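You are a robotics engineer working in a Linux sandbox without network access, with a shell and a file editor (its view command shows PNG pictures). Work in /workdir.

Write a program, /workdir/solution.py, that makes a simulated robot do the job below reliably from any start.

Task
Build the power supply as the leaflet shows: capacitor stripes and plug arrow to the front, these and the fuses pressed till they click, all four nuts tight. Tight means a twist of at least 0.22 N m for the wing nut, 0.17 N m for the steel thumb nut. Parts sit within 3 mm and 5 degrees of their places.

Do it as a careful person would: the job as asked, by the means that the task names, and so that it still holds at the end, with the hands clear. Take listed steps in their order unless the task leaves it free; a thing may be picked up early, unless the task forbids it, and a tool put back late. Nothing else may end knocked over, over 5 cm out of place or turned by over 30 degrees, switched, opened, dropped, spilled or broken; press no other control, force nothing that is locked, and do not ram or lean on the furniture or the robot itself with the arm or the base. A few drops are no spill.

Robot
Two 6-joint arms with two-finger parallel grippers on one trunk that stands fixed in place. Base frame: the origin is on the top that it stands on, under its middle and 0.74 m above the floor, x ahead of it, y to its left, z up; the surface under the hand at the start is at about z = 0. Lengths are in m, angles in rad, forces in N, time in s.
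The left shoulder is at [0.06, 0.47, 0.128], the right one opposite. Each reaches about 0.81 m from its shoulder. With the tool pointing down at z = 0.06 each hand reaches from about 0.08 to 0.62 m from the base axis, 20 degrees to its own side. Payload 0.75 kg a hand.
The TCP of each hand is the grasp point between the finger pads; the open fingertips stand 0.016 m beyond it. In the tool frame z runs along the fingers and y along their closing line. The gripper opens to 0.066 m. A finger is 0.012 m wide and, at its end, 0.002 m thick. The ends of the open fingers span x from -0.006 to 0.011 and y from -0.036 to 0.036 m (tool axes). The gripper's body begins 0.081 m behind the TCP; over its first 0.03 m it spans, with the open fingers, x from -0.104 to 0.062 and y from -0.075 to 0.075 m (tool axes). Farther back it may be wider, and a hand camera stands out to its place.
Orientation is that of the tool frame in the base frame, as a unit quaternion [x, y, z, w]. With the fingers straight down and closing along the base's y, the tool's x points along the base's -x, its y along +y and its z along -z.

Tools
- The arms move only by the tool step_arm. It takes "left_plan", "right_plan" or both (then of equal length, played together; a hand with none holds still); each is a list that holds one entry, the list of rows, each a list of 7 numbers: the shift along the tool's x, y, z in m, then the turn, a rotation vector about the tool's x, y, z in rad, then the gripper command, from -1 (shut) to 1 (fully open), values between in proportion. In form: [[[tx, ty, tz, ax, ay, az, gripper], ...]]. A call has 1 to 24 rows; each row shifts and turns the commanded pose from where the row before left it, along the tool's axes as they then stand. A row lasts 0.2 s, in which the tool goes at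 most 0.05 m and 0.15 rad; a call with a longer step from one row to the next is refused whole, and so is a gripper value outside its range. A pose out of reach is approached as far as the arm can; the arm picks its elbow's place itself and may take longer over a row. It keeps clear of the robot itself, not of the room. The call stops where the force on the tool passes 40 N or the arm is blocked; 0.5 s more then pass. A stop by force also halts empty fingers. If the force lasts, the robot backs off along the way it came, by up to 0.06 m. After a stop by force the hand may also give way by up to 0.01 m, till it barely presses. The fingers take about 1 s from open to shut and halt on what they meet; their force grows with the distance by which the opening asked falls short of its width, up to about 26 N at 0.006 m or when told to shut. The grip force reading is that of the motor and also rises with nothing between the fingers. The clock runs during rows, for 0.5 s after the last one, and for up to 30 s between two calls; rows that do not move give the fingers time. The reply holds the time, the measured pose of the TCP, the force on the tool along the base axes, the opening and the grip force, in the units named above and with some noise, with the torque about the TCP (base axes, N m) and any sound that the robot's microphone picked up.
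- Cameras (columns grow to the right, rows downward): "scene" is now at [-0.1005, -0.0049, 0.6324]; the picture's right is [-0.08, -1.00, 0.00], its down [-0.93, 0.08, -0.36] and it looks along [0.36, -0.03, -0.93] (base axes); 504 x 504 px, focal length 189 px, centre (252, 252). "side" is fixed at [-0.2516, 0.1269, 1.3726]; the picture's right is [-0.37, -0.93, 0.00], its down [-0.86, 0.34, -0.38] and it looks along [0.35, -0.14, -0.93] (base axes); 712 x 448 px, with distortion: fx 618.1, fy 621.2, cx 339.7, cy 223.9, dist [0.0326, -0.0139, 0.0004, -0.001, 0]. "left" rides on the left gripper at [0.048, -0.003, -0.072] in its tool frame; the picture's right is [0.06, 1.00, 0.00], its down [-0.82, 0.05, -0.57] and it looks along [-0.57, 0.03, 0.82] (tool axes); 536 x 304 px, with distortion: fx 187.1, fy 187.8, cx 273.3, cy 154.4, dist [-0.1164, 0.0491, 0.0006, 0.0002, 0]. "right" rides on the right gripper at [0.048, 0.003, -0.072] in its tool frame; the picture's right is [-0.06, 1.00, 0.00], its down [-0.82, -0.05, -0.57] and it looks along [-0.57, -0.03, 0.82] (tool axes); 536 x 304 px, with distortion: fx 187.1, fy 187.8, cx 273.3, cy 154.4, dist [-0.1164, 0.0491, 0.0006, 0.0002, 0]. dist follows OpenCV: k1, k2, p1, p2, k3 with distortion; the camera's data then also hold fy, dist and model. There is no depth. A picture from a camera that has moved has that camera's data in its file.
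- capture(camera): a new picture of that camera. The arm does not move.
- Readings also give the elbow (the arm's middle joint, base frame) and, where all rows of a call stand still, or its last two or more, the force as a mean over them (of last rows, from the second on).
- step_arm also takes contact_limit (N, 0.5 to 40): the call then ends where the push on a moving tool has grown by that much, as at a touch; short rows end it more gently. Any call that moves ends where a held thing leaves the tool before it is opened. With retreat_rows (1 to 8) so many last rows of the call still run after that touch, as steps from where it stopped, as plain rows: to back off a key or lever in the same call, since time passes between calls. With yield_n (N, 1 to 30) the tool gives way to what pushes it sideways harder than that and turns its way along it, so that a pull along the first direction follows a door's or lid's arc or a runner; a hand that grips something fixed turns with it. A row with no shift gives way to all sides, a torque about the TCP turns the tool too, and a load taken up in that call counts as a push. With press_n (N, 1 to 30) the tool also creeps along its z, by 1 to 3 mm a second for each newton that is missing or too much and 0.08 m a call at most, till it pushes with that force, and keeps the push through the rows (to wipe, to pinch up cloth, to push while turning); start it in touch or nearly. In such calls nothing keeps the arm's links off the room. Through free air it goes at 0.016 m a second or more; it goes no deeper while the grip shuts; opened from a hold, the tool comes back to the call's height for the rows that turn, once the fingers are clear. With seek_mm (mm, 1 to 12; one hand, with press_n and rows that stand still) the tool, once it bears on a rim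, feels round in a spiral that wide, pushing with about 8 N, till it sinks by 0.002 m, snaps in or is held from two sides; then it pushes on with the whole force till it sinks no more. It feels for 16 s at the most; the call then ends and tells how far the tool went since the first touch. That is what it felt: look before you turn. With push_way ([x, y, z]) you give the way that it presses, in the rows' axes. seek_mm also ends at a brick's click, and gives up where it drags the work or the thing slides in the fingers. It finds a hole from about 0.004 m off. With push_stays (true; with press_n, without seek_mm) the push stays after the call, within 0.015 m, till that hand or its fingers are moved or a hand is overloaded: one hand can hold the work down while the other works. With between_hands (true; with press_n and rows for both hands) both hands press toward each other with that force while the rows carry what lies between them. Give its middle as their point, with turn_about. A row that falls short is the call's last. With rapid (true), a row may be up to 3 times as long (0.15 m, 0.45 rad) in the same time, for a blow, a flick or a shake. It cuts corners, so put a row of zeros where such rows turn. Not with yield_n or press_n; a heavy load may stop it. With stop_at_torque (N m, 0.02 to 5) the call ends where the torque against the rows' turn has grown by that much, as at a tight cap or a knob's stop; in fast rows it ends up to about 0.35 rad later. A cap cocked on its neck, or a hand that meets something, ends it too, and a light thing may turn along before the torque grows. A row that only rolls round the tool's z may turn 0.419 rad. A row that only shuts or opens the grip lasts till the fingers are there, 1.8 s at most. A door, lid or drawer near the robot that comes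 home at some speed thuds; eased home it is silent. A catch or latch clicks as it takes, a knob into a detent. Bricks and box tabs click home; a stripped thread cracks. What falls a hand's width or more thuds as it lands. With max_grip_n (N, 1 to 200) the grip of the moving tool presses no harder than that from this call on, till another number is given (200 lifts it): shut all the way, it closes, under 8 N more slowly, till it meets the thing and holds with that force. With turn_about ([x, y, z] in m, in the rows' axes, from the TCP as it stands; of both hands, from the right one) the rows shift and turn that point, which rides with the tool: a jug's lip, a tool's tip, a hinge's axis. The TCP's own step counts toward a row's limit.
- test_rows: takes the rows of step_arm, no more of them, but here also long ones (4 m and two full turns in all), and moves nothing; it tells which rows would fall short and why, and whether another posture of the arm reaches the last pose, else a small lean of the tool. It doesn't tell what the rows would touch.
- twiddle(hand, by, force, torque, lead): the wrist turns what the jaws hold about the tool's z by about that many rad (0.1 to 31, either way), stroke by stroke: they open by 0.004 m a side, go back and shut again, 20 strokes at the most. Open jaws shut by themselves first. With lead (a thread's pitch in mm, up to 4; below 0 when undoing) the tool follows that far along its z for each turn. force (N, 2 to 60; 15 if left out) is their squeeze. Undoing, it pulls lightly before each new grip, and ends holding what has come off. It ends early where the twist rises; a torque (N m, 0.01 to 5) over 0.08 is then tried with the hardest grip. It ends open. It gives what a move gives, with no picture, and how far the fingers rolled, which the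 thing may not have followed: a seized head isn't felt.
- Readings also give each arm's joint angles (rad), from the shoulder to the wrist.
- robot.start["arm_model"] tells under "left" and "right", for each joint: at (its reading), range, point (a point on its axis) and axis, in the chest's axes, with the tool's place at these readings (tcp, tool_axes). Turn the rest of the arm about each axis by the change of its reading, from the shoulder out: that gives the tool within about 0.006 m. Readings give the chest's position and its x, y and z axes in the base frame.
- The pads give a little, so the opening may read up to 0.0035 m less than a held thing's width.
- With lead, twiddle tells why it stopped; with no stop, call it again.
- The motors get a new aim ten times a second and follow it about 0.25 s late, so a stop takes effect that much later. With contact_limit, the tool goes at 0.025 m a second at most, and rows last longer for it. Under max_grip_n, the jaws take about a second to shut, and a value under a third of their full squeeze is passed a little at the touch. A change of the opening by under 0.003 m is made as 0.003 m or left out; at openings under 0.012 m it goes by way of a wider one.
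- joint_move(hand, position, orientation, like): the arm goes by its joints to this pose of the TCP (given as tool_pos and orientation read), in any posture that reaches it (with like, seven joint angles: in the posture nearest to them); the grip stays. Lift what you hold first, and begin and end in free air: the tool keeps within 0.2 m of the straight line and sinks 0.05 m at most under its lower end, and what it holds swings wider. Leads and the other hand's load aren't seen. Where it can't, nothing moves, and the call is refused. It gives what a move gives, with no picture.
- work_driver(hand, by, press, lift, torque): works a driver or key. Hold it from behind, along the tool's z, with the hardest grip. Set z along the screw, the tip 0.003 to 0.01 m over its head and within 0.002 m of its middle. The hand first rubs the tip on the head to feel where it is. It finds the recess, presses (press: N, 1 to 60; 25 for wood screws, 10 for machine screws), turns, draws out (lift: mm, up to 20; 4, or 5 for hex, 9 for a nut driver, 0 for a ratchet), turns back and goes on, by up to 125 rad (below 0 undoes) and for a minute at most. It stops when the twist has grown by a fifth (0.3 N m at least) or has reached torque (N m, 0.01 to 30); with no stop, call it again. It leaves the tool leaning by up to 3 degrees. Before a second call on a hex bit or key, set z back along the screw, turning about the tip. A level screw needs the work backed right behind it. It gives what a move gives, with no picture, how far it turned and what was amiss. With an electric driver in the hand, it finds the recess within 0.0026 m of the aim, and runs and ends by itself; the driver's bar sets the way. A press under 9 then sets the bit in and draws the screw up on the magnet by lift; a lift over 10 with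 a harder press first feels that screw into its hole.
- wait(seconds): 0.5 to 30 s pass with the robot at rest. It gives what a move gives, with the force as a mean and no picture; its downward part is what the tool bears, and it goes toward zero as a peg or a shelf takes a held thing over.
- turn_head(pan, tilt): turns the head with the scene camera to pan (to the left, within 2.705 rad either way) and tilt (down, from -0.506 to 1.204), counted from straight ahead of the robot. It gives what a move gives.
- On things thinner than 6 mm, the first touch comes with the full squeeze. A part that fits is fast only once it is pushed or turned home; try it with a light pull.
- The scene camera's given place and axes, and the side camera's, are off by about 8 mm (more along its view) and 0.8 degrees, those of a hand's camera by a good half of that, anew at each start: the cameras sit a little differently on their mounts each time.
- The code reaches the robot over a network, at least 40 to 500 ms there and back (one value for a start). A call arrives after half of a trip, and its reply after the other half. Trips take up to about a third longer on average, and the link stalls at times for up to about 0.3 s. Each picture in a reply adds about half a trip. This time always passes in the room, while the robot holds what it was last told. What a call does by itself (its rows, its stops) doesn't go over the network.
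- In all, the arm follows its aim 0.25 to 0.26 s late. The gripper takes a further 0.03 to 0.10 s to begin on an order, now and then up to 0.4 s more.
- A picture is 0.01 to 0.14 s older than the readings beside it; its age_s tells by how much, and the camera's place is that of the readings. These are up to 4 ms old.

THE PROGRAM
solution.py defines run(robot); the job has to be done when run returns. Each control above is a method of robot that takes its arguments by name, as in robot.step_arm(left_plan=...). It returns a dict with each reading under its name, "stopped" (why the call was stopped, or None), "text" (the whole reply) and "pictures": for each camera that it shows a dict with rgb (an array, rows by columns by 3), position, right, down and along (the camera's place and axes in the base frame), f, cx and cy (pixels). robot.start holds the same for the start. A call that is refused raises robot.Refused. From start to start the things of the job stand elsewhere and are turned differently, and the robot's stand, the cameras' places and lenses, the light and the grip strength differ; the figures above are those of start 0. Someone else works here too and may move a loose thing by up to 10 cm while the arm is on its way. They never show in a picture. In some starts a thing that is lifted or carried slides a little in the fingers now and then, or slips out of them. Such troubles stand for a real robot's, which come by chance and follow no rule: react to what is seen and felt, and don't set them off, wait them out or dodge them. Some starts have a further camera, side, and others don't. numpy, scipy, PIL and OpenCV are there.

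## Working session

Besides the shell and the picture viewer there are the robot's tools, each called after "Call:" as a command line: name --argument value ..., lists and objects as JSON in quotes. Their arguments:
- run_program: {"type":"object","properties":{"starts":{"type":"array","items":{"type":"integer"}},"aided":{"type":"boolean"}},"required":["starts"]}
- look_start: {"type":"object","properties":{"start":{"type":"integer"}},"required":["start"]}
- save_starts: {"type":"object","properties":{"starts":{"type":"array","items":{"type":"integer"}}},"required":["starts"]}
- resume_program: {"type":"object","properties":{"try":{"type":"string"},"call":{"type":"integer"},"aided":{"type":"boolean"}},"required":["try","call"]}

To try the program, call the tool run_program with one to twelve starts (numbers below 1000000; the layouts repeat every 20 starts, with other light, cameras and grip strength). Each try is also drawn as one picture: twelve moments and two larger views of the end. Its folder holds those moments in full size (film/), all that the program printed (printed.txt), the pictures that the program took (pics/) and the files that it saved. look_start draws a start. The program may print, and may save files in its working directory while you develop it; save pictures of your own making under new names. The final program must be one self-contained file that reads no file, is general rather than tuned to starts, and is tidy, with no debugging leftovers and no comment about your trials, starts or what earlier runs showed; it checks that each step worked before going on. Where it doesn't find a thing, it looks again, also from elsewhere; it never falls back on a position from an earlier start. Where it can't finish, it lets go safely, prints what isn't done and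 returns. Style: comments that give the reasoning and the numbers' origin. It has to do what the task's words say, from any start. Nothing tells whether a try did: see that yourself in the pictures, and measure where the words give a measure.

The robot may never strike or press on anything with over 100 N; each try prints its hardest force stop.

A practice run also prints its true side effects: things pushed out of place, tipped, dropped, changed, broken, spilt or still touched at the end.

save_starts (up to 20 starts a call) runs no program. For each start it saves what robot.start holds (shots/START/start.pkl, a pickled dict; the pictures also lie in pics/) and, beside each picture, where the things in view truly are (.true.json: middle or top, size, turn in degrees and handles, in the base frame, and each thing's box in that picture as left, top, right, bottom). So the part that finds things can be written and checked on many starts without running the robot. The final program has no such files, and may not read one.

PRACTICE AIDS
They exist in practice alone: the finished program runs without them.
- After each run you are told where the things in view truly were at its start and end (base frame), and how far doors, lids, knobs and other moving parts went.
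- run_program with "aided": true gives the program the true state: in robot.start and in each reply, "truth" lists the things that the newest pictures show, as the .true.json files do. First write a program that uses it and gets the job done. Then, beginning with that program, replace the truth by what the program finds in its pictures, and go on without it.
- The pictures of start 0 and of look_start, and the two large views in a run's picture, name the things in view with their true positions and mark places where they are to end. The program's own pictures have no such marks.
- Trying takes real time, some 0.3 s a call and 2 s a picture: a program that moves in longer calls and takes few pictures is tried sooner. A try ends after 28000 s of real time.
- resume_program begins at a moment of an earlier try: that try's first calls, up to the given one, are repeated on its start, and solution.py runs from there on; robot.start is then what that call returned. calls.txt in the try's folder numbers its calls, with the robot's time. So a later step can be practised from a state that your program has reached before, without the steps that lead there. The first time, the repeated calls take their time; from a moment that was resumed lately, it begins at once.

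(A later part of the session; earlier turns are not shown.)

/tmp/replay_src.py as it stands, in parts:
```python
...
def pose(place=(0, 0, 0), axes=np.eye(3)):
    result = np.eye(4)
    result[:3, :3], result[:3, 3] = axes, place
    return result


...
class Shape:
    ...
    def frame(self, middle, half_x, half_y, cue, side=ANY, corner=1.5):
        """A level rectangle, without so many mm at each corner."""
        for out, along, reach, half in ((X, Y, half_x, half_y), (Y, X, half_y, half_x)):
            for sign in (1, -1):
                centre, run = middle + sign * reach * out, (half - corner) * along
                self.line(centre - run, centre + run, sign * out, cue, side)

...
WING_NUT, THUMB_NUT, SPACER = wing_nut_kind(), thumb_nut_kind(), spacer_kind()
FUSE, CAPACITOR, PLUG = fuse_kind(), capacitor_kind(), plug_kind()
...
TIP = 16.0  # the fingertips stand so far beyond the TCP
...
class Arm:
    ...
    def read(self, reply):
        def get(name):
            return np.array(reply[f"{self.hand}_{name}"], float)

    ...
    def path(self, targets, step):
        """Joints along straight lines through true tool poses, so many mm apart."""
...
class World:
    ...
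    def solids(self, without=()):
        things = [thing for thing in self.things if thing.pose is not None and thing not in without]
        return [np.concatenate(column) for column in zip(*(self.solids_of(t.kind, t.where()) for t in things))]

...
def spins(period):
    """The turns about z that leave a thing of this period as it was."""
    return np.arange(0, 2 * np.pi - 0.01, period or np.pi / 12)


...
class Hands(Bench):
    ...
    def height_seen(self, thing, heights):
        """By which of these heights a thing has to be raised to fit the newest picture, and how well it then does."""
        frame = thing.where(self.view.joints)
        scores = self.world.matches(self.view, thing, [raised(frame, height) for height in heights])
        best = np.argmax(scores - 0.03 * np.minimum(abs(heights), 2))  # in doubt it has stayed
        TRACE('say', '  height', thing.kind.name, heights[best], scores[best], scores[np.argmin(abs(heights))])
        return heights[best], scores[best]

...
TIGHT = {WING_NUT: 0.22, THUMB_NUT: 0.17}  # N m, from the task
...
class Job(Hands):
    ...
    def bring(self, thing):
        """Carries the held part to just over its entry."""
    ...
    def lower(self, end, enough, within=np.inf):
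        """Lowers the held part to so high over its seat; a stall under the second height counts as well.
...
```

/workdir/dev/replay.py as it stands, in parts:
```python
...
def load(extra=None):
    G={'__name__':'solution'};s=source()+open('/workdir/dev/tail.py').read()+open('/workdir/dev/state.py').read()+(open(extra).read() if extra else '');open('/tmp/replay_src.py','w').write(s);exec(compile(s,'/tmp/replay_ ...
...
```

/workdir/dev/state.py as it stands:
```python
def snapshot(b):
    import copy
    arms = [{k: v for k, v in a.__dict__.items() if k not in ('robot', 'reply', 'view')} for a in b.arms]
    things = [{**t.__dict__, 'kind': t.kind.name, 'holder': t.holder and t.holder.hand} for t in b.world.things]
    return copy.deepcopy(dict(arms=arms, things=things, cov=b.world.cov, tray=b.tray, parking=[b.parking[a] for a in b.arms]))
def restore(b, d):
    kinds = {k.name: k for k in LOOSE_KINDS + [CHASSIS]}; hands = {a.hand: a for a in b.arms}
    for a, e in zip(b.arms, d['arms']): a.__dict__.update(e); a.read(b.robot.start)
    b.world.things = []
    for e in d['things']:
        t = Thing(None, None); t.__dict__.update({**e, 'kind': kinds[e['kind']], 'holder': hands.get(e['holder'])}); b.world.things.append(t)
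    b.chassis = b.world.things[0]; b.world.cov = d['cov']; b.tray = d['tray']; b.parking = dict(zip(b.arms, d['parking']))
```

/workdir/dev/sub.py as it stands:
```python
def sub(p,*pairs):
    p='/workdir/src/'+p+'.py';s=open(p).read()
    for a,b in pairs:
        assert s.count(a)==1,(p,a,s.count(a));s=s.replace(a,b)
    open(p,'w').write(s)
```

```bash
cd /workdir && cat src/f_world.py src/g_bench.py
```

```text
# ---------------------------------------------------------------------------------------------
# What is known of the bench: one Kalman filter over both arms' errors and all things' poses.
# ---------------------------------------------------------------------------------------------
class Thing:
    def __init__(self, kind, slot):
        self.kind, self.slot = kind, slot
        self.pose = None  # in the base frame, or in the tool's frame while an arm holds it; None if lost
        self.holder = None
        self.mounted = False
        self.last_place = None  # of a lost thing

    def where(self, joints=None):
        return self.holder.tool(joints) @ self.pose if self.holder else self.pose

    def lose(self):
        self.last_place = self.where()[:3, 3]
        self.pose, self.holder, self.mounted = None, None, False


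def spread(level, height, lean, swing):
    """Standard deviations of a thing's pose: along x and y, along z, about x and y, about z."""
    return np.array([level, level, height, lean, lean, swing]) + 1e-6


class Sight:
    """How a thing's edges fit a picture."""

    def __init__(self, step, information, agreeing, expected):
        self.step, self.information = step, information  # the pose's correction, and how well it is known
        self.agreeing, self.expected = agreeing, expected  # numbers of edge points
        self.share = agreeing / max(expected, 1)


class World:
    JITTER = slice(0, 6)  # what the joints differ by from their readings in one picture
    JITTER_SPREAD = np.array([0.4, 0.4, 0.4, 0.8, 0.8, 1.0]) / 1000
    NOISE = 0.35  # px, of one edge point
    BIAS = 0.25  # px, common to a whole curve: blur and glare make light things look larger
    LEAST = spread(0.08, 0.08, 0.002, 0.001)  # no picture is trusted farther than this

    def __init__(self, arms):
        self.arms, self.things = arms, []
        self.cov = np.zeros((6, 6))
        for arm in arms:
            arm.slot = self._grow(18)
            self.reset(arm.slot, ERROR_SPREAD)

    def _grow(self, size):
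        self.cov = np.pad(self.cov, (0, size))
        return slice(len(self.cov) - size, len(self.cov))

    def reset(self, slot, deviations):
        self.cov[slot], self.cov[:, slot] = 0, 0
        self.cov[slot, slot] = np.diag(np.square(deviations))

    def doubt(self, owner, deviations):
        self.cov[owner.slot, owner.slot] += np.diag(np.square(deviations))

    def jolt(self, deviations):
        """Allows for a slide of the chassis with all that is mounted, and for a little play between these."""
        slope, chassis = np.zeros((len(self.cov), 6)), self.things[0]
        for thing in [chassis, *(thing for thing in self.things if thing.mounted)]:
            together = np.eye(6)
            together[:3, 3:] = np.cross(np.eye(3), thing.pose[:3, 3] - chassis.pose[:3, 3]).T
            slope[thing.slot] = np.kron(np.eye(2), thing.pose[:3, :3].T) @ together * deviations
            self.doubt(thing, deviations / 4)
        self.cov += slope @ slope.T

    def add(self, kind):
        self.things.append(Thing(kind, self._grow(6)))
        return self.things[-1]

    def put(self, thing, frame, deviations, holder=None):
        thing.pose, thing.holder = frame, holder
        self.reset(thing.slot, deviations)

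    def camera(self, view):
        return view.arm.tool(view.joints) @ view.arm.mount() if view.arm else view.told

    @staticmethod
    def solids_of(kind, frame):
        """Per solid: the matrix from the base frame into its own, its half sizes, whether it is round."""
        into = np.tile(inverse(frame), (len(kind.solids), 1, 1))
        into[:, :3, 3] -= kind.solids[:, :3]
        return into, kind.solids[:, 3:6], kind.solids[:, 6] > 0

    def solids(self, without=()):
        things = [thing for thing in self.things if thing.pose is not None and thing not in without]
        return [np.concatenate(column) for column in zip(*(self.solids_of(t.kind, t.where()) for t in things))]

    @staticmethod
    def hidden(points, eye, solids):
        """Which points have a solid between them and the eye. Solids shrink so as not to hide their own edges."""
        into, half, is_round = solids
        half = np.maximum(half - 0.3, 0.05)[:, None]
        start = points @ into[:, :3, :3].transpose(0, 2, 1) + into[:, None, :3, 3]
        ray = (into[:, :3, :3] @ eye + into[:, :3, 3])[:, None] - start + 1e-9
        ends = np.stack([(-half - start) / ray, (half - start) / ray])
        enter, leave = ends.min(0).max(-1), ends.max(0).min(-1)
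        flat_start, flat_ray = start[..., :2], ray[..., :2]
        nearest = np.clip(-dot(flat_start, flat_ray) / dot(flat_ray, flat_ray), np.maximum(enter, 0), leave)
        within = length(flat_start + nearest[..., None] * flat_ray) < half[..., 0]
        return ((enter < leave) & (leave > 0) & (enter < 1) & (within | ~is_round[:, None])).any(0)

    def clearance(self, points, without=()):
        """The least distance from any of the points to any thing."""
        into, half, is_round = self.solids(without=without)
        local = abs(points @ into[:, :3, :3].transpose(0, 2, 1) + into[:, None, :3, 3])
        beyond = local - half[:, None]
        beyond[is_round, :, 0] = length(local[is_round, :, :2]) - half[is_round, :1]
        beyond[is_round, :, 1] = -99
        return (length(np.maximum(beyond, 0)) + np.minimum(beyond.max(-1), 0)).min()

    def _slope(self, view, thing):
        """How a thing seems to shift and turn along its own axes, per change of each unknown."""
        frame = thing.where(view.joints)
        seeming = -np.kron(np.eye(2), frame[:3, :3].T) @ view.arm.error_jacobian(view.joints, frame[:3, 3])
        if thing.holder:  # it rides with the tool, so only the camera's mount counts
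            seeming[:, :6], seeming[:, 12:] = 0, 0
        slope = np.zeros((6, len(self.cov)))
        slope[:, self.JITTER], slope[:, view.arm.slot], slope[:, thing.slot] = seeming[:, :6], seeming, np.eye(6)
        return slope

    def _edges(self, view, kind, relative, keep):
        """The pixels of the edge points in view, their normals, and how a change of pose moves them along these."""
        point, outward, counts = kind.seen_from(inverse(relative)[:3, 3])
        seen = carry(relative, point)
        pixels = view.pixels(seen)
        keep = keep & counts & view.shows(seen, pixels)
        point, seen, pixels = point[keep], seen[keep], pixels[keep]
        flow = (view.pixels(seen[:, None] + 0.01 * relative[:3, :3].T) - pixels[:, None]) * 100
        normals = unit(np.einsum("na,nak->nk", kind.edges[keep, 3:6], flow))[:, ::-1] * (1, -1)
        normals *= np.sign(np.einsum("na,nak,nk->n", outward[keep], flow, normals))[:, None]
        gain = np.einsum("nak,nk->na", flow, normals)
        return keep, pixels, normals, np.c_[gain, np.cross(point, gain)]

    def _snap(self, view, kind, relative, open_to_view, stiffness, step, reach):
        """Pulls a shape's edges onto the picture's, from coarse to fine."""
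        while True:
            keep, pixels, normals, slope = self._edges(view, kind, nudged(relative, step), open_to_view)
            if len(pixels) < 8:
                return None
            offsets, found = view.edge_offsets(pixels, normals, kind.edges[keep, 9:12], reach)
            goal = offsets + slope @ step
            member = kind.edges[keep, 14] == np.arange(kind.curves)[:, None]
            for scale in (reach / 1.5, reach / 2.5, reach / 3):  # strays count less and less
                noise = max(self.NOISE, reach / 6)
                weight = found / (1 + ((goal - slope @ step) / scale) ** 2) ** 2 / noise ** 2
                weighted = slope.T * weight
                weighted -= (weighted @ member.T / (member @ weight + self.BIAS ** -2)) @ (member * weight)
                step = np.linalg.solve(weighted @ slope + stiffness, weighted @ goal)
            if reach <= 2:
                return Sight(step, weighted @ slope, (found & (abs(goal - slope @ step) < 0.8)).sum(), len(goal))
            reach = max(2, round(reach * 0.6))

    def sight(self, view, kind, frame, prior, solids):
        """The best fit of a shape near a pose with that covariance; None if too little of it is in view."""
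        camera = self.camera(view)
        relative = inverse(camera) @ frame
        points = carry(frame, kind.seen_from(inverse(relative)[:3, 3])[0])
        rays = camera[:3, 3] - points
        # Farther off or flatter, neighbouring edges blur into each other.
        near = (length(rays) < 200 + 2.5 * kind.radius) & (rays[:, 2] > 0.4 * length(rays))
        keep = self._edges(view, kind, relative, near)[0]
        if keep.sum() < 8:
            return None
        open_to_view = near & ~self.hidden(points, camera[:3, 3], solids)
        slope = self._edges(view, kind, relative, open_to_view)[3]
        if len(slope) < 8:
            return None
        blur = np.sqrt(dot(slope @ prior, slope).max())  # px
        reach = int(np.clip(1.5 + 2.5 * blur, 3, 3 + kind.radius / 12))
        # Where the doubt is wider than edges can be told apart, many first guesses compete.
        guesses = np.random.default_rng(0).multivariate_normal(np.zeros(6), prior, int(min(6 * (blur / reach) ** 2, 50)))
        stiffness = np.linalg.inv(prior)
        sights = [self._snap(view, kind, relative, open_to_view, stiffness, guess, reach)
                  for guess in [np.zeros(6), *guesses]]
        return max(filter(None, sights), key=lambda s: s.agreeing - s.step @ stiffness @ s.step / 4, default=None)

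    def measure(self, view, thing, solids=None):
        """Learns from one thing in a picture. True if it is where expected, False if not, None if out of view."""
        slope = self._slope(view, thing)
        prior = slope @ self.cov @ slope.T + np.diag(self.LEAST ** 2)
        sight = self.sight(view, thing.kind, thing.where(view.joints), prior, solids or self.solids())
        TRACE('sight', self, view, thing, sight, prior)
        if sight is None:
            return None
        stiffness = np.linalg.inv(prior)
        if sight.share < 0.5 or sight.agreeing < 8 or sight.step @ stiffness @ sight.step > 30:
            return False
        gain = self.cov @ slope.T @ stiffness
        self.cov -= gain @ (prior - np.linalg.inv(sight.information + stiffness)) @ gain.T
        self._correct(gain @ sight.step, view)
        return True

    def _correct(self, change, view):
        view.joints = view.joints + change[self.JITTER]
        for arm in self.arms:
            arm.errors += change[arm.slot]
        for thing in self.things:
            if thing.pose is not None:
                thing.pose = nudged(thing.pose, change[thing.slot])

    def observe(self, view):
        """Learns from all things in a hand's picture, the best known first; tells the outcome for each."""
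        view.locate()
        self.reset(self.JITTER, self.JITTER_SPREAD)
        solids = self.solids()
        self.doubt(view.arm, ERROR_SPREAD / 500)  # the errors change a little with the posture
        # The cues of the other kinds hold against the blue tray only, not against the chassis.
        plain = (BOARD, TRANSFORMER, CAPACITOR, PLUG, FUSE)
        return {thing: self.measure(view, thing, solids) for thing in self.things
                if thing.pose is not None and not thing.holder and (thing.kind in plain or not thing.mounted)}

    def matches(self, view, thing, frames):
        """How strongly a thing's edges show at each of these poses: near 0 by chance, 0.2 to 0.7 if it is there."""
        kind, camera, others, scores = thing.kind, self.camera(view), self.solids([thing]), []
        near = length((others[0] @ frames[0][:, 3])[:, :3]) < 50 + length(others[1])
        for frame in frames:
            relative = inverse(camera) @ frame
            solids = [np.concatenate([a[near], b]) for a, b in zip(others, self.solids_of(kind, frame))]
            points = carry(frame, kind.seen_from(inverse(relative)[:3, 3])[0])
            _, pixels, normals, _ = self._edges(view, kind, relative, ~self.hidden(points, camera[:3, 3], solids))
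            scores.append(view.edge_strengths(pixels, normals).sum() / (len(pixels) + 4) if len(pixels) else 0)
        return np.array(scores)

    def plan_view(self, views, xs, ys, height):
        """The log colours of a level grid, blended from the pictures that see it best, and where any does."""
        grid = np.stack([*np.meshgrid(xs, ys, indexing="ij"), np.full((len(xs), len(ys)), height)], -1)
        total, weights = 0, 0
        for view in views:
            camera = self.camera(view)
            seen = carry(inverse(camera), grid).astype(np.float32)
            pixels = view.pixels(seen)
            distance = length(seen)
            weight = view.shows(seen, pixels) * ((camera[2, 3] - height) / distance) ** 6 * (200 / distance) ** 4
            weight *= 1 - 0.98 * view.blackness(pixels)
            total, weights = total + np.log(view.colours(pixels) + 12) * weight[..., None], weights + weight
        return (total / (weights[..., None] + 1e-12)).astype(np.float32), weights > 1e-5

    def candidates(self, views, kind, area, height, count, least=0.35):
        """(score, pose) of the best matches of a kind's marks in a convex area, with its origin at that height."""
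        cell = 1.0 if kind.radius < 20 else 2.0
        span = np.arange(-int((kind.radius + 14) / cell), int((kind.radius + 14) / cell) + 1) * cell
        xs, ys = (np.arange(low + span[0], high + span[-1], cell) for low, high in zip(area.min(0), area.max(0)))
        colours, covered = self.plan_view(views, xs, ys, height + kind.face)
        layers = [colours @ mark[0].astype(np.float32) for mark in kind.marks]
        x, y = np.meshgrid(span, span, indexing="ij")
        best, best_angle = np.full(covered.shape, -9.0), np.zeros(covered.shape)
        turns = int(kind.period / min(0.2, 8 / kind.radius)) + 1
        for angle in (np.arange(turns) - turns // 2) * kind.period / turns:
            u, v = x * np.cos(angle) + y * np.sin(angle), y * np.cos(angle) - x * np.sin(angle)
            shares = []
            for layer, (_, high, low, contrast) in zip(layers, kind.marks):
                kernel = high(u, v) / high(u, v).sum() - low(u, v) / low(u, v).sum()
                shares.append(cv2.filter2D(layer, -1, (kernel / contrast).astype(np.float32)))
            score = 0.8 * np.min(shares, 0) + 0.2 * np.mean(shares, 0)  # every mark has to be there
            best_angle[score > best] = angle
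            best = np.maximum(best, score)
        allowed = np.zeros(covered.shape, np.uint8)
        cv2.fillConvexPoly(allowed, np.round((area - (xs[0], ys[0])) / cell)[:, ::-1].astype(np.int32), 1)
        allowed &= cv2.erode(covered.astype(np.uint8), np.ones((len(span) // 2,) * 2))
        best[allowed == 0] = -9
        found = []
        while len(found) < count and best.max() > least:
            i, j = np.unravel_index(best.argmax(), best.shape)
            found.append((best[i, j], pose((xs[i], ys[j], height), turn(Z * best_angle[i, j]))))
            best[np.hypot(xs[:, None] - xs[i], ys - ys[j]) < kind.radius + 3] = -9
        return found

    def contrasts(self, view, kind, frames, widths):
        """Per pose, about how many edge points show their cue between so far inside and so far outside."""
        relative = inverse(self.camera(view)) @ frames
        points, outward, counts = kind.seen_from(np.linalg.inv(relative)[:, None, :3, 3])
        fall = 0
        for sign in (1, -1):
            seen = (points - sign * widths * outward) @ relative[:, :3, :3].transpose(0, 2, 1) + relative[:, None, :3, 3]
            pixels = view.pixels(seen)
            counts = counts & view.shows(seen, pixels)
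            fall = fall + sign * dot(np.log(view.colours(pixels) + 12), kind.edges[:, 9:12])
        return dot(counts, np.tanh(2 * fall))

    def tumbled(self, views, kind, frame):
        """The pose near a rough one, at any height and tilt, that suits all the pictures together.

        Of many random steps the best few survive, and the steps shrink round by round. Some are
        quarter turns, since an outline may look the same after these.
        """
        random, frames = np.random.default_rng(0), [frame]
        for size in np.geomspace(kind.radius / 5, 0.25, 20):
            steps = random.normal(size=(120, 6)) * np.repeat([size, 1.5 * size / kind.radius], 3)
            steps *= random.uniform(0.2, 1, (120, 1))
            steps[:12, 5] += np.arange(12) * np.pi / 2
            frames = np.array([*frames, *(nudged(frames[random.integers(len(frames))], step) for step in steps)])
            widths = 0.6 + random.uniform(0, 2 * size, (len(kind.edges), 1))
            frames = frames[np.argsort(-sum(self.contrasts(view, kind, frames, widths) for view in views))[:6]]
        return frames[0]


# ---------------------------------------------------------------------------------------------
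# Finding things.
# ---------------------------------------------------------------------------------------------
# Where each hand looks first: the way from the chassis to the tray's end on its side, and from the
# tray's middle to its back (both 0..1), the TCP's height, the turn toward the chassis and the lean.
# Turns and leans differ widely, since only that tells the errors of the joints from each other.
SURVEY = [(0.15, 0.0, 170, 0.0, 0.0), (0.15, -0.3, 130, -0.6, 0.15), (0.2, 0.3, 120, 0.8, -0.2),
          (0.35, 0.0, 150, 1.5, 0.3), (0.5, 0.5, 120, 0.0, -0.3), (0.5, 0.0, 100, -0.8, 0.0),
          (0.5, -0.55, 100, 0.3, -0.1), (0.8, -0.55, 100, 1.3, 0.0), (0.8, 0.5, 130, 0.6, -0.25),
          (0.8, -0.1, 150, -0.2, 0.1), (0.88, -0.65, 110, 0.0, 0.0)]
SURVEY_VIEWS = len(SURVEY)
CLEAR_SIGHT = np.array([-0.2, 0.0, 0.98])  # in the tool's frame: the middle of the view beside the fingers
CAMERA_PLACE = np.array([48.0, 0.0, -72.0])
JUST_FOUND = spread(2.0, 0.3, 0.002, 0.15)
TUMBLED = spread(2.0, 2.0, 0.08, 0.08)
BETWEEN_VIEWS = spread(0.4, 0.2, 0.002, 0.01)


class Bench:
    """The robot, and what it sees on the tray."""

    def __init__(self, robot):
        self.robot = robot
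        self.arms = [Arm(robot, "left"), Arm(robot, "right")]
        self.world = World(self.arms)
        self.chassis = self.world.add(CHASSIS)
        self.tray = None  # its four corners
        self.decoys = []

    def find_tray(self):
        """The tray is the largest blue patch in the head's picture, and the chassis lies on it."""
        xs, ys = np.arange(60, 700, 3.0), np.arange(-700, 700, 3.0)
        picture = self.robot.start["pictures"]["scene"]
        for pan, tilt in ((0.0, 1.1), (0.4, 0.9), (-0.4, 0.9), (0.0, 1.1)):
            views = [View(picture)]
            colours, covered = self.world.plan_view(views, xs, ys, FLOOR + 5)
            blue = covered & (colours @ WARM < -0.3) & (colours @ (Z - Y) > 0.13)
            blue = cv2.morphologyEx(blue.astype(np.uint8), cv2.MORPH_CLOSE, np.ones((9, 9)))
            outlines = cv2.findContours(blue, cv2.RETR_EXTERNAL, cv2.CHAIN_APPROX_SIMPLE)[0]
            if outlines:
                corners = cv2.boxPoints(cv2.minAreaRect(max(outlines, key=cv2.contourArea)))
                self.tray = corners[:, ::-1] * 3.0 + (xs[0], ys[0])
                for _, frame in self.world.candidates(views, CHASSIS, self.tray, FLOOR + CHASSIS.rests[0], 1):
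                    return frame
            self.robot.turn_head(pan=pan, tilt=tilt)
            picture = self.robot.capture(camera="scene")["pictures"]["scene"]
        raise Failed("the tray with the chassis was not found")

    def view_from(self, arm, point, height, yaw, lean=0.0):
        """Brings a hand's camera over a point of the tray. Gives its picture in a list, empty if out of reach."""
        axes = turn(Z * yaw) @ turn(-Y * lean) @ DOWN
        eye, ray = axes @ CAMERA_PLACE + Z * height, axes @ CLEAR_SIGHT
        hit = eye + ray * (FLOOR - eye[2]) / ray[2]
        target = pose((*(point[:2] - hit[:2]), height), axes)
        try:
            path = arm.path([target], 40)
        except Failed:
            return []
        arm.follow(path, rest=1)
        return [arm.look()]

    def survey(self):
        """Looks over the tray with both hands, which finds the parts and the arms' errors together."""
        world, frame = self.world, self.find_tray()
        extent = carry(inverse(frame), np.c_[self.tray, np.zeros(4)])
        left, right = self.arms
        ends = {left: extent[:, 1].max(), right: extent[:, 1].min()}
        self.parking = {arm: pose(carry(frame, (-20, 0.85 * end, 170)), DOWN) for arm, end in ends.items()}
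        left.move(self.parking[left])
        views = []
        for arm in (right, left):
            for out, back, height, yaw, lean in SURVEY:
                point = carry(frame, (back * extent[:, 0].max(), out * ends[arm], 0))
                views += self.view_from(arm, point, height, heading(frame) - np.sign(ends[arm]) * yaw, lean)
        self.chassis.pose = frame
        # The errors are too large for one linear step, so the pictures are gone through again and
        # again, each time from the result before: by the chassis alone, with the big parts, with all.
        for kinds in ([], [], LOOSE_KINDS[:6], LOOSE_KINDS[6:]):
            for kind in kinds:
                things = [world.add(kind) for _ in range(kind.count)]
                self.search(things, views, self.upright_guesses(views, kind, self.tray))
            world.reset(self.chassis.slot, spread(12, 0, 0, 0.04))
            for arm in self.arms:
                world.reset(arm.slot, ERROR_SPREAD)
            for thing in world.things[1:]:
                world.reset(thing.slot, JUST_FOUND)
            confirmed = [view.arm for view in views if world.observe(view)[self.chassis]]
            TRACE('pass', self, views, confirmed)
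            if min(confirmed.count(arm) for arm in self.arms) < 3:
                raise Failed("the hands' cameras did not make out the chassis")

    def fit(self, views, kind, frame, deviations=JUST_FOUND):
        """Fits one pose to the nearest pictures in turn. Gives it with the share of its edge points that agree."""
        world, cov, counts = self.world, np.diag(deviations ** 2), []
        others = world.solids()
        for view in sorted(views, key=lambda view: length(world.camera(view)[:3, 3] - frame[:3, 3])):
            prior = cov + np.diag(BETWEEN_VIEWS ** 2)
            solids = [np.concatenate(pair) for pair in zip(others, world.solids_of(kind, frame))]
            sight = world.sight(view, kind, frame, prior, solids) if len(counts) < 5 else None
            if sight:
                stiffness = np.linalg.inv(prior)
                fits = sight.share > 0.4 and sight.step @ stiffness @ sight.step < 16
                counts.append((sight.agreeing * fits, sight.expected))
                if fits:
                    frame, cov = nudged(frame, sight.step), np.linalg.inv(sight.information + stiffness)
        return frame, np.divide(*np.sum([(0, 5), *counts], 0))

    def upright_guesses(self, views, kind, area):
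        """(bonus, pose, its deviations) where a kind's marks show on a holder or the floor, and no known thing is."""
        column = np.arange(-6, 30, 3)[:, None] * Z
        for rest in kind.rests:
            yield from [(0.3 * min(score, 1) + 0.1 * (rest == kind.rests[0]), frame, JUST_FOUND)
                        for score, frame in self.world.candidates(views, kind, area, FLOOR + rest, kind.count + 14)
                        if self.world.clearance(frame[:3, 3] + column) > 2][:kind.count + 5]

    def tumbled_guesses(self, views, kind, area):
        """The same for a thing that has fallen, and may lie aslant on top of others."""
        def is_free(frame):
            return self.world.clearance(carry(frame, kind.solids[-1:, :3])) > 0.7

        rough = [entry for height in np.arange(0, CAPACITOR.top, 3 + kind.radius / 12)
                 for entry in self.world.candidates(views, kind, area, FLOOR + height, 6, 0.15) if is_free(entry[1])]
        places = []
        for score, frame in sorted(rough, key=lambda entry: -entry[0]):
            if len(places) < 4 and all(length(frame[:2, 3] - place) > 6 + kind.radius / 4 for place in places):
                places.append(frame[:2, 3])
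                frame = self.world.tumbled(views, kind, frame)
                if is_free(frame):
                    yield 0.3 * min(score, 1) - 0.1, frame, TUMBLED

    def search(self, things, views, guesses):
        """Gives lost things of one kind the guesses at which their edges fit best."""
        kind, found = things[0].kind, []
        for bonus, frame, deviations in guesses:
            if kind is CAPACITOR:  # its stripe is a notch in a thin rim, told only from the exact middle
                middle = self.fit(views, kind, frame, deviations)[0][:3, 3]
                frame = [*self.world.candidates(views, kind, middle[None, :2], middle[2], 1), (0, frame)][0][1]
            frame, share = self.fit(views, kind, frame, deviations)
            TRACE('candidate', kind, bonus, share, frame)
            # With height and tilt free, edges that belong to other things can make up two thirds.
            least = max(0.45 + 0.1 * self.misses(frame), 0.68 * (deviations is TUMBLED))
            if share > least and frame[2, 3] > FLOOR - 2:
                found.append((share + bonus - 0.2 * self.misses(frame), frame, deviations))
        for thing in things:
            if found:
                self.world.put(thing, *max(found, key=lambda entry: entry[0])[1:])
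                found = [entry for entry in found if length(entry[1][:2, 3] - thing.pose[:2, 3]) > kind.radius]

    def misses(self, frame):
        """How often a thing has seemed to be at this place and wasn't."""
        return sum(length(frame[:3, 3] - place) < 5 for place in self.decoys)
```

```bash
cd /workdir && cat dev/build.py dev/sub.py dev/slides.py; ls; ls tries 2>/dev/null | tail -30
```

```text
"""build.py [dev tail file] : joins src/*.py into solution.py (dev build with log, or final without)"""
import sys,glob,re
def source():
    return ''.join(open(f).read() for f in sorted(glob.glob('/workdir/src/*.py')))
if __name__=='__main__':
    s=source()
    if len(sys.argv)>1: s+=open('/workdir/dev/tail.py').read()+open('/workdir/dev/state.py').read()+(open(sys.argv[1]).read() if sys.argv[1]!='-' else '')
    else: s=re.sub(r'^ *TRACE\(.*\n','',s,flags=re.M).rstrip()+'\n'
    open('/workdir/solution.py','w').write(s);compile(s,'solution.py','exec');print(len(s.split('\n')),'lines')
def sub(p,*pairs):
    p='/workdir/src/'+p+'.py';s=open(p).read()
    for a,b in pairs:
        assert s.count(a)==1,(p,a,s.count(a));s=s.replace(a,b)
    open(p,'w').write(s)
import glob,re,collections,sys,numpy as np
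S=collections.defaultdict(list);T=[]
for f in sorted(sum((glob.glob(f'runs/{r}_*/said.txt') for r in sys.argv[1:]),[])):
    k=None;L=open(f).read().split('\n');stage=''
    for i,l in enumerate(L):
        m=re.search(r'===== (.*)',l)
        if m:k=m.group(1)
        m=re.search(r'\]   (taken|lifted|over|lower|bear|stroke|first stroke|left)',l)
        if m:stage=m.group(1)
        m=re.search(r'\[(\d+) .* height .*? ([-\d.]+) ([-\d.]+) ([-\d.]+)$',l)
        if m and 'stroke' not in stage and ' left ' not in L[i+1]:
            h,a,b=map(float,m.groups()[1:]);S[k].append(b)
            if abs(h)>1.2:print(f[5:-9],m.group(1),k,'after',stage,h,a,b)
        m=re.search(r'taken .*\] \[ *([-\d.]+)',l)
        if m and k=='fuse':T.append(float(m.group(1)))
for k in S:print(k,len(S[k]),np.percentile(S[k],[1,10,50]).round(2))
print(np.sort(T))
dev
keep
pics
runs
shots
solution.py
src
start0
states
```

```bash
cd /workdir && python3 dev/slides.py 019 018 015 2>&1 | tail -70; ls runs | tail -15
```

```text
015_start10 272 wing nut after lifted -1.5 0.24 0.15
015_start10 647 fuse after lifted 1.5 0.27 0.18
015_start11 645 fuse after lifted -2.5 0.23 0.12
015_start12 162 clamp disc after lifted -1.5 0.47 0.24
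015_start15 606 fuse after taken 2.0 0.28 0.19
015_start15 640 fuse after lifted 1.5 0.23 0.16
015_start15 645 fuse after lower -1.5 0.3 0.2
015_start15 709 plug after lifted -3.0 0.53 0.25
015_start16 62 pad after lower -5.0 0.26 0.17
015_start16 439 board after lifted -3.5 0.54 0.22
015_start16 641 capacitor after bear 5.0 0.52 0.22
015_start6 611 fuse after lifted -1.5 0.25 0.13
015_start9 637 fuse after lifted 1.5 0.29 0.19
015_start9 680 capacitor after bear 5.0 0.35 0.25
018_start20 150 pad after taken -2.5 0.52 0.17
018_start20 153 pad after lifted 4.5 0.31 0.02
018_start20 275 transformer after lifted -4.5 0.47 0.11
018_start31 237 fuse after lifted 4.0 0.27 0.16
018_start31 242 fuse after lower -4.5 0.24 0.17
018_start33 164 board after taken -15.5 0.24 0.13
018_start33 228 fuse after lifted -1.5 0.22 0.16
018_start35 79 pad after lifted -4.0 0.39 0.1
019_start44 611 fuse after lifted 1.5 0.26 0.15
019_start46 196 wing nut after lifted -7.0 0.16 0.08
019_start47 634 fuse after lifted 1.5 0.23 0.16
019_start49 165 clamp disc after lifted -4.5 0.5 0.13
019_start49 184 clamp disc after lifted -4.0 0.44 0.17
019_start50 272 wing nut after lifted -6.0 0.26 0.2
019_start50 274 wing nut after lifted 5.0 0.22 0.11
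019_start51 577 fuse after lifted -1.5 0.24 0.17
pad 171 [0.15 0.42 0.48]
transformer 175 [0.33 0.41 0.47]
clamp disc 157 [0.21 0.41 0.48]
wing nut 141 [0.09 0.14 0.2 ]
spacer 395 [0.27 0.33 0.4 ]
board 112 [0.25 0.52 0.55]
thumb nut 132 [0.29 0.31 0.42]
fuse 216 [0.12 0.15 0.22]
capacitor 135 [0.34 0.52 0.56]
plug 74 [0.37 0.46 0.53]
[0.23 0.6  0.73 0.81 0.83 0.86 0.86 1.01 1.12 1.12 1.13 1.14 1.15 1.15
 1.2  1.25 1.25 1.26 1.27 1.32 1.35 1.4  1.41 1.43 1.45 1.46 1.47 1.49
 1.54 1.54 1.55 1.55 1.55 1.56 1.6  1.6  1.67 1.75 1.77 1.78 1.79 1.8
 1.81 1.92 1.93 1.99 2.25 2.27 2.42 2.58 2.6  2.65 2.68]
018_start34
018_start35
018_start36
019_start40
019_start41
019_start42
019_start43
019_start44
019_start45
019_start46
019_start47
019_start48
019_start49
019_start50
019_start51
```

```bash
cd /workdir && d=$(ls -d runs/019_*46*); echo $d; grep -n "wing nut" $d/said.txt | head; awk '/===== wing nut/{c++} c>=1' $d/said.txt | head -70 | cut -c1-170
```

```text
runs/019_start46
116:[184 315s] ===== wing nut
123:[193 328s]   height wing nut 0.0 0.24 0.24
125:[196 332s]   height wing nut -7.0 0.16 0.08
126:[198 334s]   height wing nut 0.0 0.12 0.12
132:[202 342s] MISHAP the wing nut slipped
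134:[213 359s] FIND wing nut [231.71  59.12  48.86] False
135:[221 379s] FIND wing nut [258.3  185.08 116.  ] False
136:[229 402s] FIND wing nut [250.41 316.84 184.  ] False
137:[238 424s] FIND wing nut [ 258.3 -215.   116. ] False
138:[246 446s] FIND wing nut [ 250.41 -349.96  184.  ] False
[184 315s] ===== wing nut
[184 315s]   grip 0.0 [0. 0. 0.] 9.84 2.08
[187 320s]   confirm True 0.33
[187 320s]   approach 0 [ -0.     0.34 -35.05]
[189 323s]   approach 1 [ 0.79 -0.52 -0.91]
[189 323s]   confirm True 0.39
[191 325s]   taken 12.5 [ 0.48  0.   18.83] [ 0.52 -0.03 18.81]
[193 328s]   height wing nut 0.0 0.24 0.24
[193 328s]   lifted 12.5 [ 0.56  0.   18.8 ] [0.06 0.03 0.21]
[196 332s]   height wing nut -7.0 0.16 0.08
[198 334s]   height wing nut 0.0 0.12 0.12
[198 334s]   over True [ 0.55  0.56 10.85]
[199 336s]   lower 0 [ 1.13 -0.38  6.07] [-0.  0.  0.] 
[200 337s]   lower 0 [ 0.43 -0.11  3.99] [ 1. -1.  1.] 
[202 342s]    >> stopped in row 11 (left hand): the held thing left the tool; the commanded pose is now the measured one
[202 342s]   first stroke False [-0.95 -0.06  1.16] 0.0 0.0 [ 1. -0. -0.]
[202 342s] MISHAP the wing nut slipped
[203 344s] free hand 0.0
[213 359s] FIND wing nut [231.71  59.12  48.86] False
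[221 379s] FIND wing nut [258.3  185.08 116.  ] False
[229 402s] FIND wing nut [250.41 316.84 184.  ] False
[238 424s] FIND wing nut [ 258.3 -215.   116. ] False
[246 446s] FIND wing nut [ 250.41 -349.96  184.  ] False
[246 446s] STOPPED Traceback (most recent call last):
  File "solution.py", line 1786, in run
    job.build()
    ~~~~~~~~~^^
  File "solution.py", line 1529, in build
    self.mount(next(t for t in self.world.things if t.kind is self.seats[0].kind and not t.mounted))
    ~~~~~~~~~~^^^^^^^^^^^^^^^^^^^^^^^^^^^^^^^^^^^^^^^^^^^^^^^^^^^^^^^^^^^^^^^^^^^^^^^^^^^^^^^^^^^^^^
  File "solution.py", line 1538, in mount
    self.find(thing)
    ~~~~~~~~~^^^^^^^
  File "solution.py", line 1271, in find
    raise Failed(f"the {thing.kind.name} was not found")
<run_path>.Failed: the wing nut was not found

[247 457s] free hand 66.0
```

```bash
cd /workdir && cat dev/crops.py; export OMP_NUM_THREADS=1 OPENBLAS_NUM_THREADS=1; W=45 python3 dev/crops.py 019_start46 191 193 196 198
```

```text
import sys,os,pickle,cv2,numpy as np
def pics(run):
    d=f'/workdir/runs/{run}';s,L=pickle.load(open(d+'/log.pkl','rb'))
    P=sorted([f for f in os.listdir(d+'/pics') if f.endswith('png') and not f.startswith('000')],key=lambda f:int(f.split('_')[0]))
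    idx=[i+1 for i,e in enumerate(L) if e[2]['pictures']];P=P[len(P)-len(idx):]
    return s,L,{i:f'{d}/pics/{p}' for i,p in zip(idx,P)}
if __name__=='__main__':
    W=int(os.environ.get("W",60));Y0=int(os.environ.get("Y",155));ims=[];cols=int(os.environ.get('C',6))
    for a in sys.argv[1:]:
        if '_' in a:s,L,P=pics(a);continue
        n=int(a)
        while n not in P:n-=1
        o=cv2.imread(P[n])[::-1,::-1][Y0-W:Y0+W,263-W:263+W];o=cv2.resize(o,(240,240),interpolation=cv2.INTER_CUBIC);cv2.putText(o,str(n),(3,15),0,.5,(0,255,255),1);ims.append(o)
    while len(ims)%cols:ims.append(ims[0]*0)
    cv2.imwrite('/tmp/o.png',np.vstack([np.hstack(ims[i:i+cols]) for i in range(0,len(ims),cols)]))
```

```bash
cd /workdir && export OMP_NUM_THREADS=1 OPENBLAS_NUM_THREADS=1; W=45 C=4 python3 dev/crops.py 019_start46 191 193 196 198 019_start50 267 269 272 274 019_start44 606 608 611 613
```

```text
(no output)
```

View /tmp/o.png

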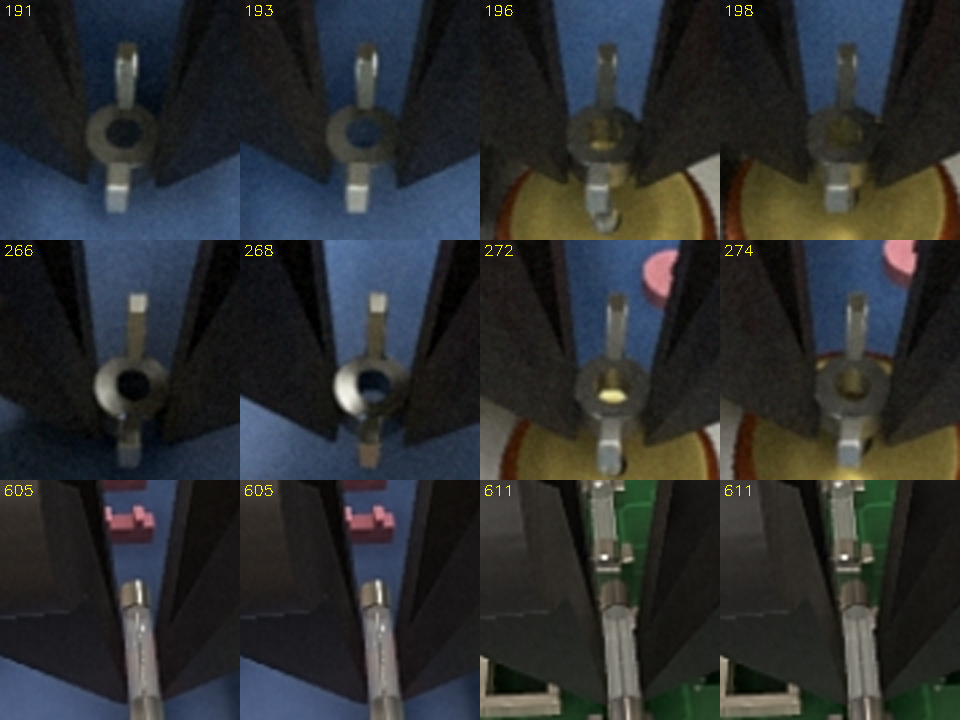

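```bash
cd /workdir && cat > /tmp/e.py <<'EOF'
import sys;sys.path.insert(0,'dev')
from sub import sub
sub('h_hands',
('''ON_TARGET = np.array([1.4, 2.2, 2.0])  # how far open fingers may be off, along the tool's axes
''','''ON_TARGET = np.array([1.4, 2.2, 2.0])  # how far open fingers may be off, along the tool's axes
# Places along the tool's x: the middles of the pads and of the fingertips, and as near to the
# wrist's axis as the pads still hold a nut.
MID_PAD, MID_TIP, NEAR_AXIS = 1.5, 2.0, 0.7
'''),
('''def pinch(frame, angle, tips, ahead=1.5):
    """The upright tool over a frame's origin, with the fingertips at that height in the frame.

    The pads' middle lies about 1.5 mm along the tool's x; by default that comes over the origin.
    """
''','''def pinch(frame, angle, tips, ahead):
    """The upright tool with its fingertips so high over a frame's origin, which lies so far along the tool's x."""
'''),
('''        ahead = 0.7 if self.kind in (WING_NUT, THUMB_NUT) else 1.5  # a nut has to turn about the wrist's axis
''','''        # A nut has to turn about the wrist's axis, and a fuse's cradle leaves just room for the fingertips.
        ahead = {WING_NUT: NEAR_AXIS, THUMB_NUT: NEAR_AXIS, FUSE: MID_TIP}.get(self.kind, MID_PAD)
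'''),
('''        best = np.argmax(scores - 0.03 * np.minimum(abs(heights), 2))  # in doubt it has stayed
''','''        best = np.argmax(scores - lead * np.minimum(abs(heights) / 2, 1))
'''),
('''    def height_seen(self, thing, heights):
        """By which of these heights a thing has to be raised to fit the newest picture, and how well it then does."""
''','''    def height_seen(self, thing, heights, lead=0.06):
        """By which of these heights a thing has to be raised to fit the newest picture, and how well it then does.

        In doubt it has stayed: another height has to score more by this lead.
        """
'''),
('''        """Notes that a loose thing has to be looked for anew, and rather somewhere else."""
        if not thing.mounted:
''','''        """Notes that a thing has to be looked for anew, and rather somewhere else.

        A mounted one counts as gone only if the fingers have shut on nothing.
        """
        if not thing.mounted or self.arm.opening < EMPTY:
'''),
('''MID_PAD, MID_TIP, NEAR_AXIS = 1.5, 2.0, 0.7
''','''MID_PAD, MID_TIP, NEAR_AXIS = 1.5, 2.0, 0.7
EMPTY = 1.2  # an opening under this holds nothing: the thinnest parts measure 3 mm, and the pads give 1.3
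'''),
('''        if thing and arm.opening > 1.2:''','''        if thing and arm.opening > EMPTY:'''),
('''        depth = TIP - thing.pose[2, 3] + thing.kind.top - 1.5  # after that it would be out of the fingers
        rise, score = self.height_seen(thing, np.arange(5, -max(depth, 1), -0.5))
''','''        tips = thing.pose[2, 3] - TIP
        overlap = thing.kind.solids[-1, [2, 5]].sum() - tips  # of the fingers with the solid that they span
        heights = np.arange(max(5, tips // 2), min(1.5 - overlap, -1), -0.5)
        # Thin steel and glass show so faintly in the fingers that by chance a wrong height leads by up to 0.12.
        rise, score = self.height_seen(thing, heights, 0.16 if thing.kind in (WING_NUT, FUSE) else 0.06)
'''))
sub('c_kinds',
('''    width    what the fingers span; they close along its y
''','''    width    what the fingers span; they close along its y, on the last of its solids
'''))
sub('i_job',
('''        self.spin = max(spins(0 if thing.kind in TIGHT else thing.kind.period), key=merit)
''','''        self.spin = max(spins(0 if thing.kind in TIGHT else thing.kind.period), key=merit)
        arm.clicked = False
'''),
('''        self.bring(thing)
        arm.clicked = False
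''','''        self.bring(thing)
'''),
('''            if miss[2] < enough and abs(miss[:2]).max() < within + 0.1 * attempt:
''','''            if self.arm.clicked or miss[2] < enough and abs(miss[:2]).max() < within + 0.1 * attempt:
'''),
('''        """Lowers the held part to so high over its seat; a stall under the second height counts as well.
''','''        """Lowers the held part to so high over its seat; a click, or a stall under the second height, counts as well.
'''),
('''kind.top + 0.5, 2.0)''','''kind.top + 0.5, MID_TIP)'''),
('''            self.lower(3.5, 7.6)  # a nut rests 4.5 to 6 mm over its seat, or a little more on its chamfer
''','''            self.lower(-3, 7.6)  # till it rests: 4.5 to 6 mm over its seat, or a little more on its chamfer
'''))
EOF
python3 /tmp/e.py && python3 dev/build.py - && cat dev/mock.py | head -60; grep -h "heard" runs/019_*/said.txt | sed 's/.*heard/heard/' | sort | uniq -c | head
```

```text
1854 lines
"""mock.py SEED [trouble rate]: the job's logic on a crude stand-in for the robot (catches Python errors only)"""
import sys;sys.path.insert(0,'/workdir/dev')
from surv import *
rng=np.random.default_rng(int(sys.argv[1]));RATE=float(sys.argv[2])
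START=pickle.load(open('/workdir/runs/013_start3/log.pkl','rb'))[0]
ERROR_SPREAD*=1e-3
class T:
    def __init__(s,k,q):s.kind=k;s.pose=pose(q[:3],turn(Z*np.radians(q[3] if len(q)>3 else 0)));s.turned=0;s.clicked=False
TH=[T(CHASSIS,(266,-15,14))]+[T(k,q) for k in LOOSE_KINDS for q in TRUE[k.name]]
def rest(t,p):
    for s in leaflet():
        f=(TH[0] if s.base is CHASSIS else TH[1]).pose@s.place
        if s.kind is t.kind and length(f[:2,3]-p[:2])<8:
            if length(f[:2,3]-p[:2])>2 and t.pose[2,3]>f[2,3]+s.entry-.5:return f[2,3]+s.entry
            return f[2,3]+(5.5*max(1-t.turned/38,0) if t.kind in TIGHT else PUSH_FITS[t.kind][0]*(not t.clicked) if t.kind in PUSH_FITS else 0)
    return FLOOR+t.kind.rests[0 if any(length(p[:2]-q[:2])<4 for q in TRUE[t.kind.name]) else -1]
class Fake:
    start=START
    class Refused(Exception):pass
    def __init__(s):
        s.A={h:Arm(s,h) for h in('left','right')};s.o=dict(START);s.o['pictures']={};s.t=0
        for h,a in s.A.items():a.cmd=a.chain(a.aim)[0];a.cam=inverse(a.told)@View(START['pictures'][h]).told;a.held=None
    def step_arm(s,stop_at_torque=None,**k):
        (h,(rows,)),=k.items();h=h[:-5];a=s.A[h];o=dict(s.o);o['stopped']=None;tq=0.04;assert 0<len(rows)<=24
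        for r in rows:
            r=np.array(r);roll=not r[:5].any();assert length(r[:3])<=.05 and length(r[3:6])<=(.419 if roll else .15) and abs(r[6])<=1
            s.t+=.2;a.cmd=nudged(a.cmd,np.r_[r[:3]*1000,r[3:6]]);q=a.solve(a.cmd,a.joints);sag,fr=a.lag(q);a.joints=np.clip(a.joints,q-sag-fr,q-sag+fr);assert abs(a.joints[5])<3.05
            F=a.tool();want=(r[6]+1)*33;near=[t for t in TH[1:] if length(t.pose[:2,3]-F[:2,3])<6 and F[2,3]-TIP<t.pose[2,3]+t.kind.top];near.sort(key=lambda t:-t.pose[2,3]);t=a.held;over=0
            if t and want>a.opening:t.pose[2,3]=rest(t,t.pose[:3,3]);a.held=None
            elif t:
                P=F@a.rel;over=rest(t,P[:3,3])-P[2,3];on=t.kind in TIGHT and abs(P[1,3])<130 and (over>-.1 or t.turned)
                if on and roll:
                    t.turned=max(t.turned+r[5],0);tq+=max(t.turned-38,0)*.6
                    if stop_at_torque and tq>.16:o['stopped']='torque';a.cmd=F;break
                if t.turned:t.pose[2,3]=rest(t,t.pose[:3,3])
                else:t.pose=raised(P,max(over,0))
                if over<-8 and abs(P[1,3]+15)>150 and rng.random()<RATE/10:
                    if rng.random()<.5:a.opening-=2.5
                    else:t.pose[2,3]=rest(t,P[:3,3]);a.held=None;a.opening=0;o['stopped']='left';a.cmd=F;break
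            elif near and want<near[0].kind.width<a.opening:a.held=near[0];a.rel=inverse(F)@near[0].pose;a.rel[1,3]=0;a.opening=near[0].kind.width-1.2
            elif near and a.opening<1:t=near[0];over=t.pose[2,3]+t.kind.top+TIP-F[2,3]
            if not a.held:a.opening=want
            if over>0:
                J=a.jacobian(a.joints,F[:3,3])[2];a.joints=a.joints+J/STIFFNESS*over/(J@(J/STIFFNESS))
                if a.held and not t.turned:t.pose=a.tool()@a.rel
                if t.kind in PUSH_FITS and over>6 and not t.clicked and rng.random()<.25-RATE*.6:t.clicked=True;o['heard']='snap'
        F=a.tool();s.t+=.9
        u={'time_s':s.t,h+'_tool_pos':F[:3,3]/1000,h+'_orientation':Rotation.from_matrix(F[:3,:3]).as_quat(),h+'_joint angles':np.insert(a.joints,2,0),h+'_grip_width':a.opening/1000,h+'_contact_force':[0,0,8 if over>0 else 0],h+'_torque':[0,0,tq+rng.normal()*.02]};s.o.update(u);o.update(u);o['text']='time_s';return o
    def capture(s,camera):
        a=s.A[camera];F=a.tool()@a.cam;s.t+=.6
        return dict(text='',pictures={camera:{**START['pictures'][camera],'position':F[:3,3]/1000,'right':F[:3,0],'down':F[:3,1],'along':F[:3,2]}})
def nearest(kind,f):return min((t for t in TH if t.kind is kind),key=lambda t:length(t.pose[:3,3]-f[:3,3]))
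def sight(w,view,kind,f,prior,solids):
    if length(w.camera(view)[:3,3]-f[:3,3])>200+2.5*kind.radius:return None
    t=nearest(kind,f)
    if kind.radius<30 and 25<length(view.arm.tool()[:3,3]-t.pose[:3,3])<75 and abs(f[1,3]+15)>150 and t.pose[2,3]<17 and rng.random()<RATE/5:t.pose[:2,3]+=(14,14);t.pose[2,3]=rest(t,t.pose[:3,3])
    d=carry(inverse(f),t.pose[:3,3]);I=np.diag([4,4,4,1,1,1e4*(kind is CHASSIS)])
    return Sight(np.linalg.solve(I+np.linalg.inv(prior),I@np.r_[d,0,0,wrapped(heading(t.pose)-heading(f))]),I,40*(length(d)<8+kind.radius/5),40)
World.sight=sight
World.matches=lambda w,v,t,F:np.array([.5*np.exp(-length(nearest(t.kind,f).pose[:3,3]-f[:3,3])**2/4) for f in F])
     55 heard: snap
```

```bash
cd /workdir && python3 - <<'EOF'
import pickle,glob,collections,re
C=collections.Counter()
for d in sorted(glob.glob('runs/019_*')):
    s,L=pickle.load(open(d+'/log.pkl','rb'))
    said=open(d+'/said.txt').read().split('\n')
    marks=[(int(re.match(r'\[(\d+)',l).group(1)),l.split('===== ')[1]) for l in said if '=====' in l]
    for i,e in enumerate(L):
        h=e[2].get('heard')
        if h:
            k=[m[1] for m in marks if m[0]<=i]
            C[(str(h)[:60] if 0 else re.sub(r'[\d.]+','',str(h))[:80],k[-1] if k else None)]+=1
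for k,v in C.items():print(k,v)
EOF
grep -h "height.*nut" runs/019_*/said.txt | wc -l; grep -h -B1 "height.*nut" runs/019_*/said.txt | grep -A1 " stroke" | grep -v "^--" | cut -c1-110 | paste - - | awk '{print $4,$5,$(NF-4),$(NF-3),$(NF-2),$(NF-1),$NF}' | column -c 200
```

```text
('snap', 'fuse') 22
('snap', 'capacitor') 22
('snap', 'plug') 11
179bash: column: command not found
```

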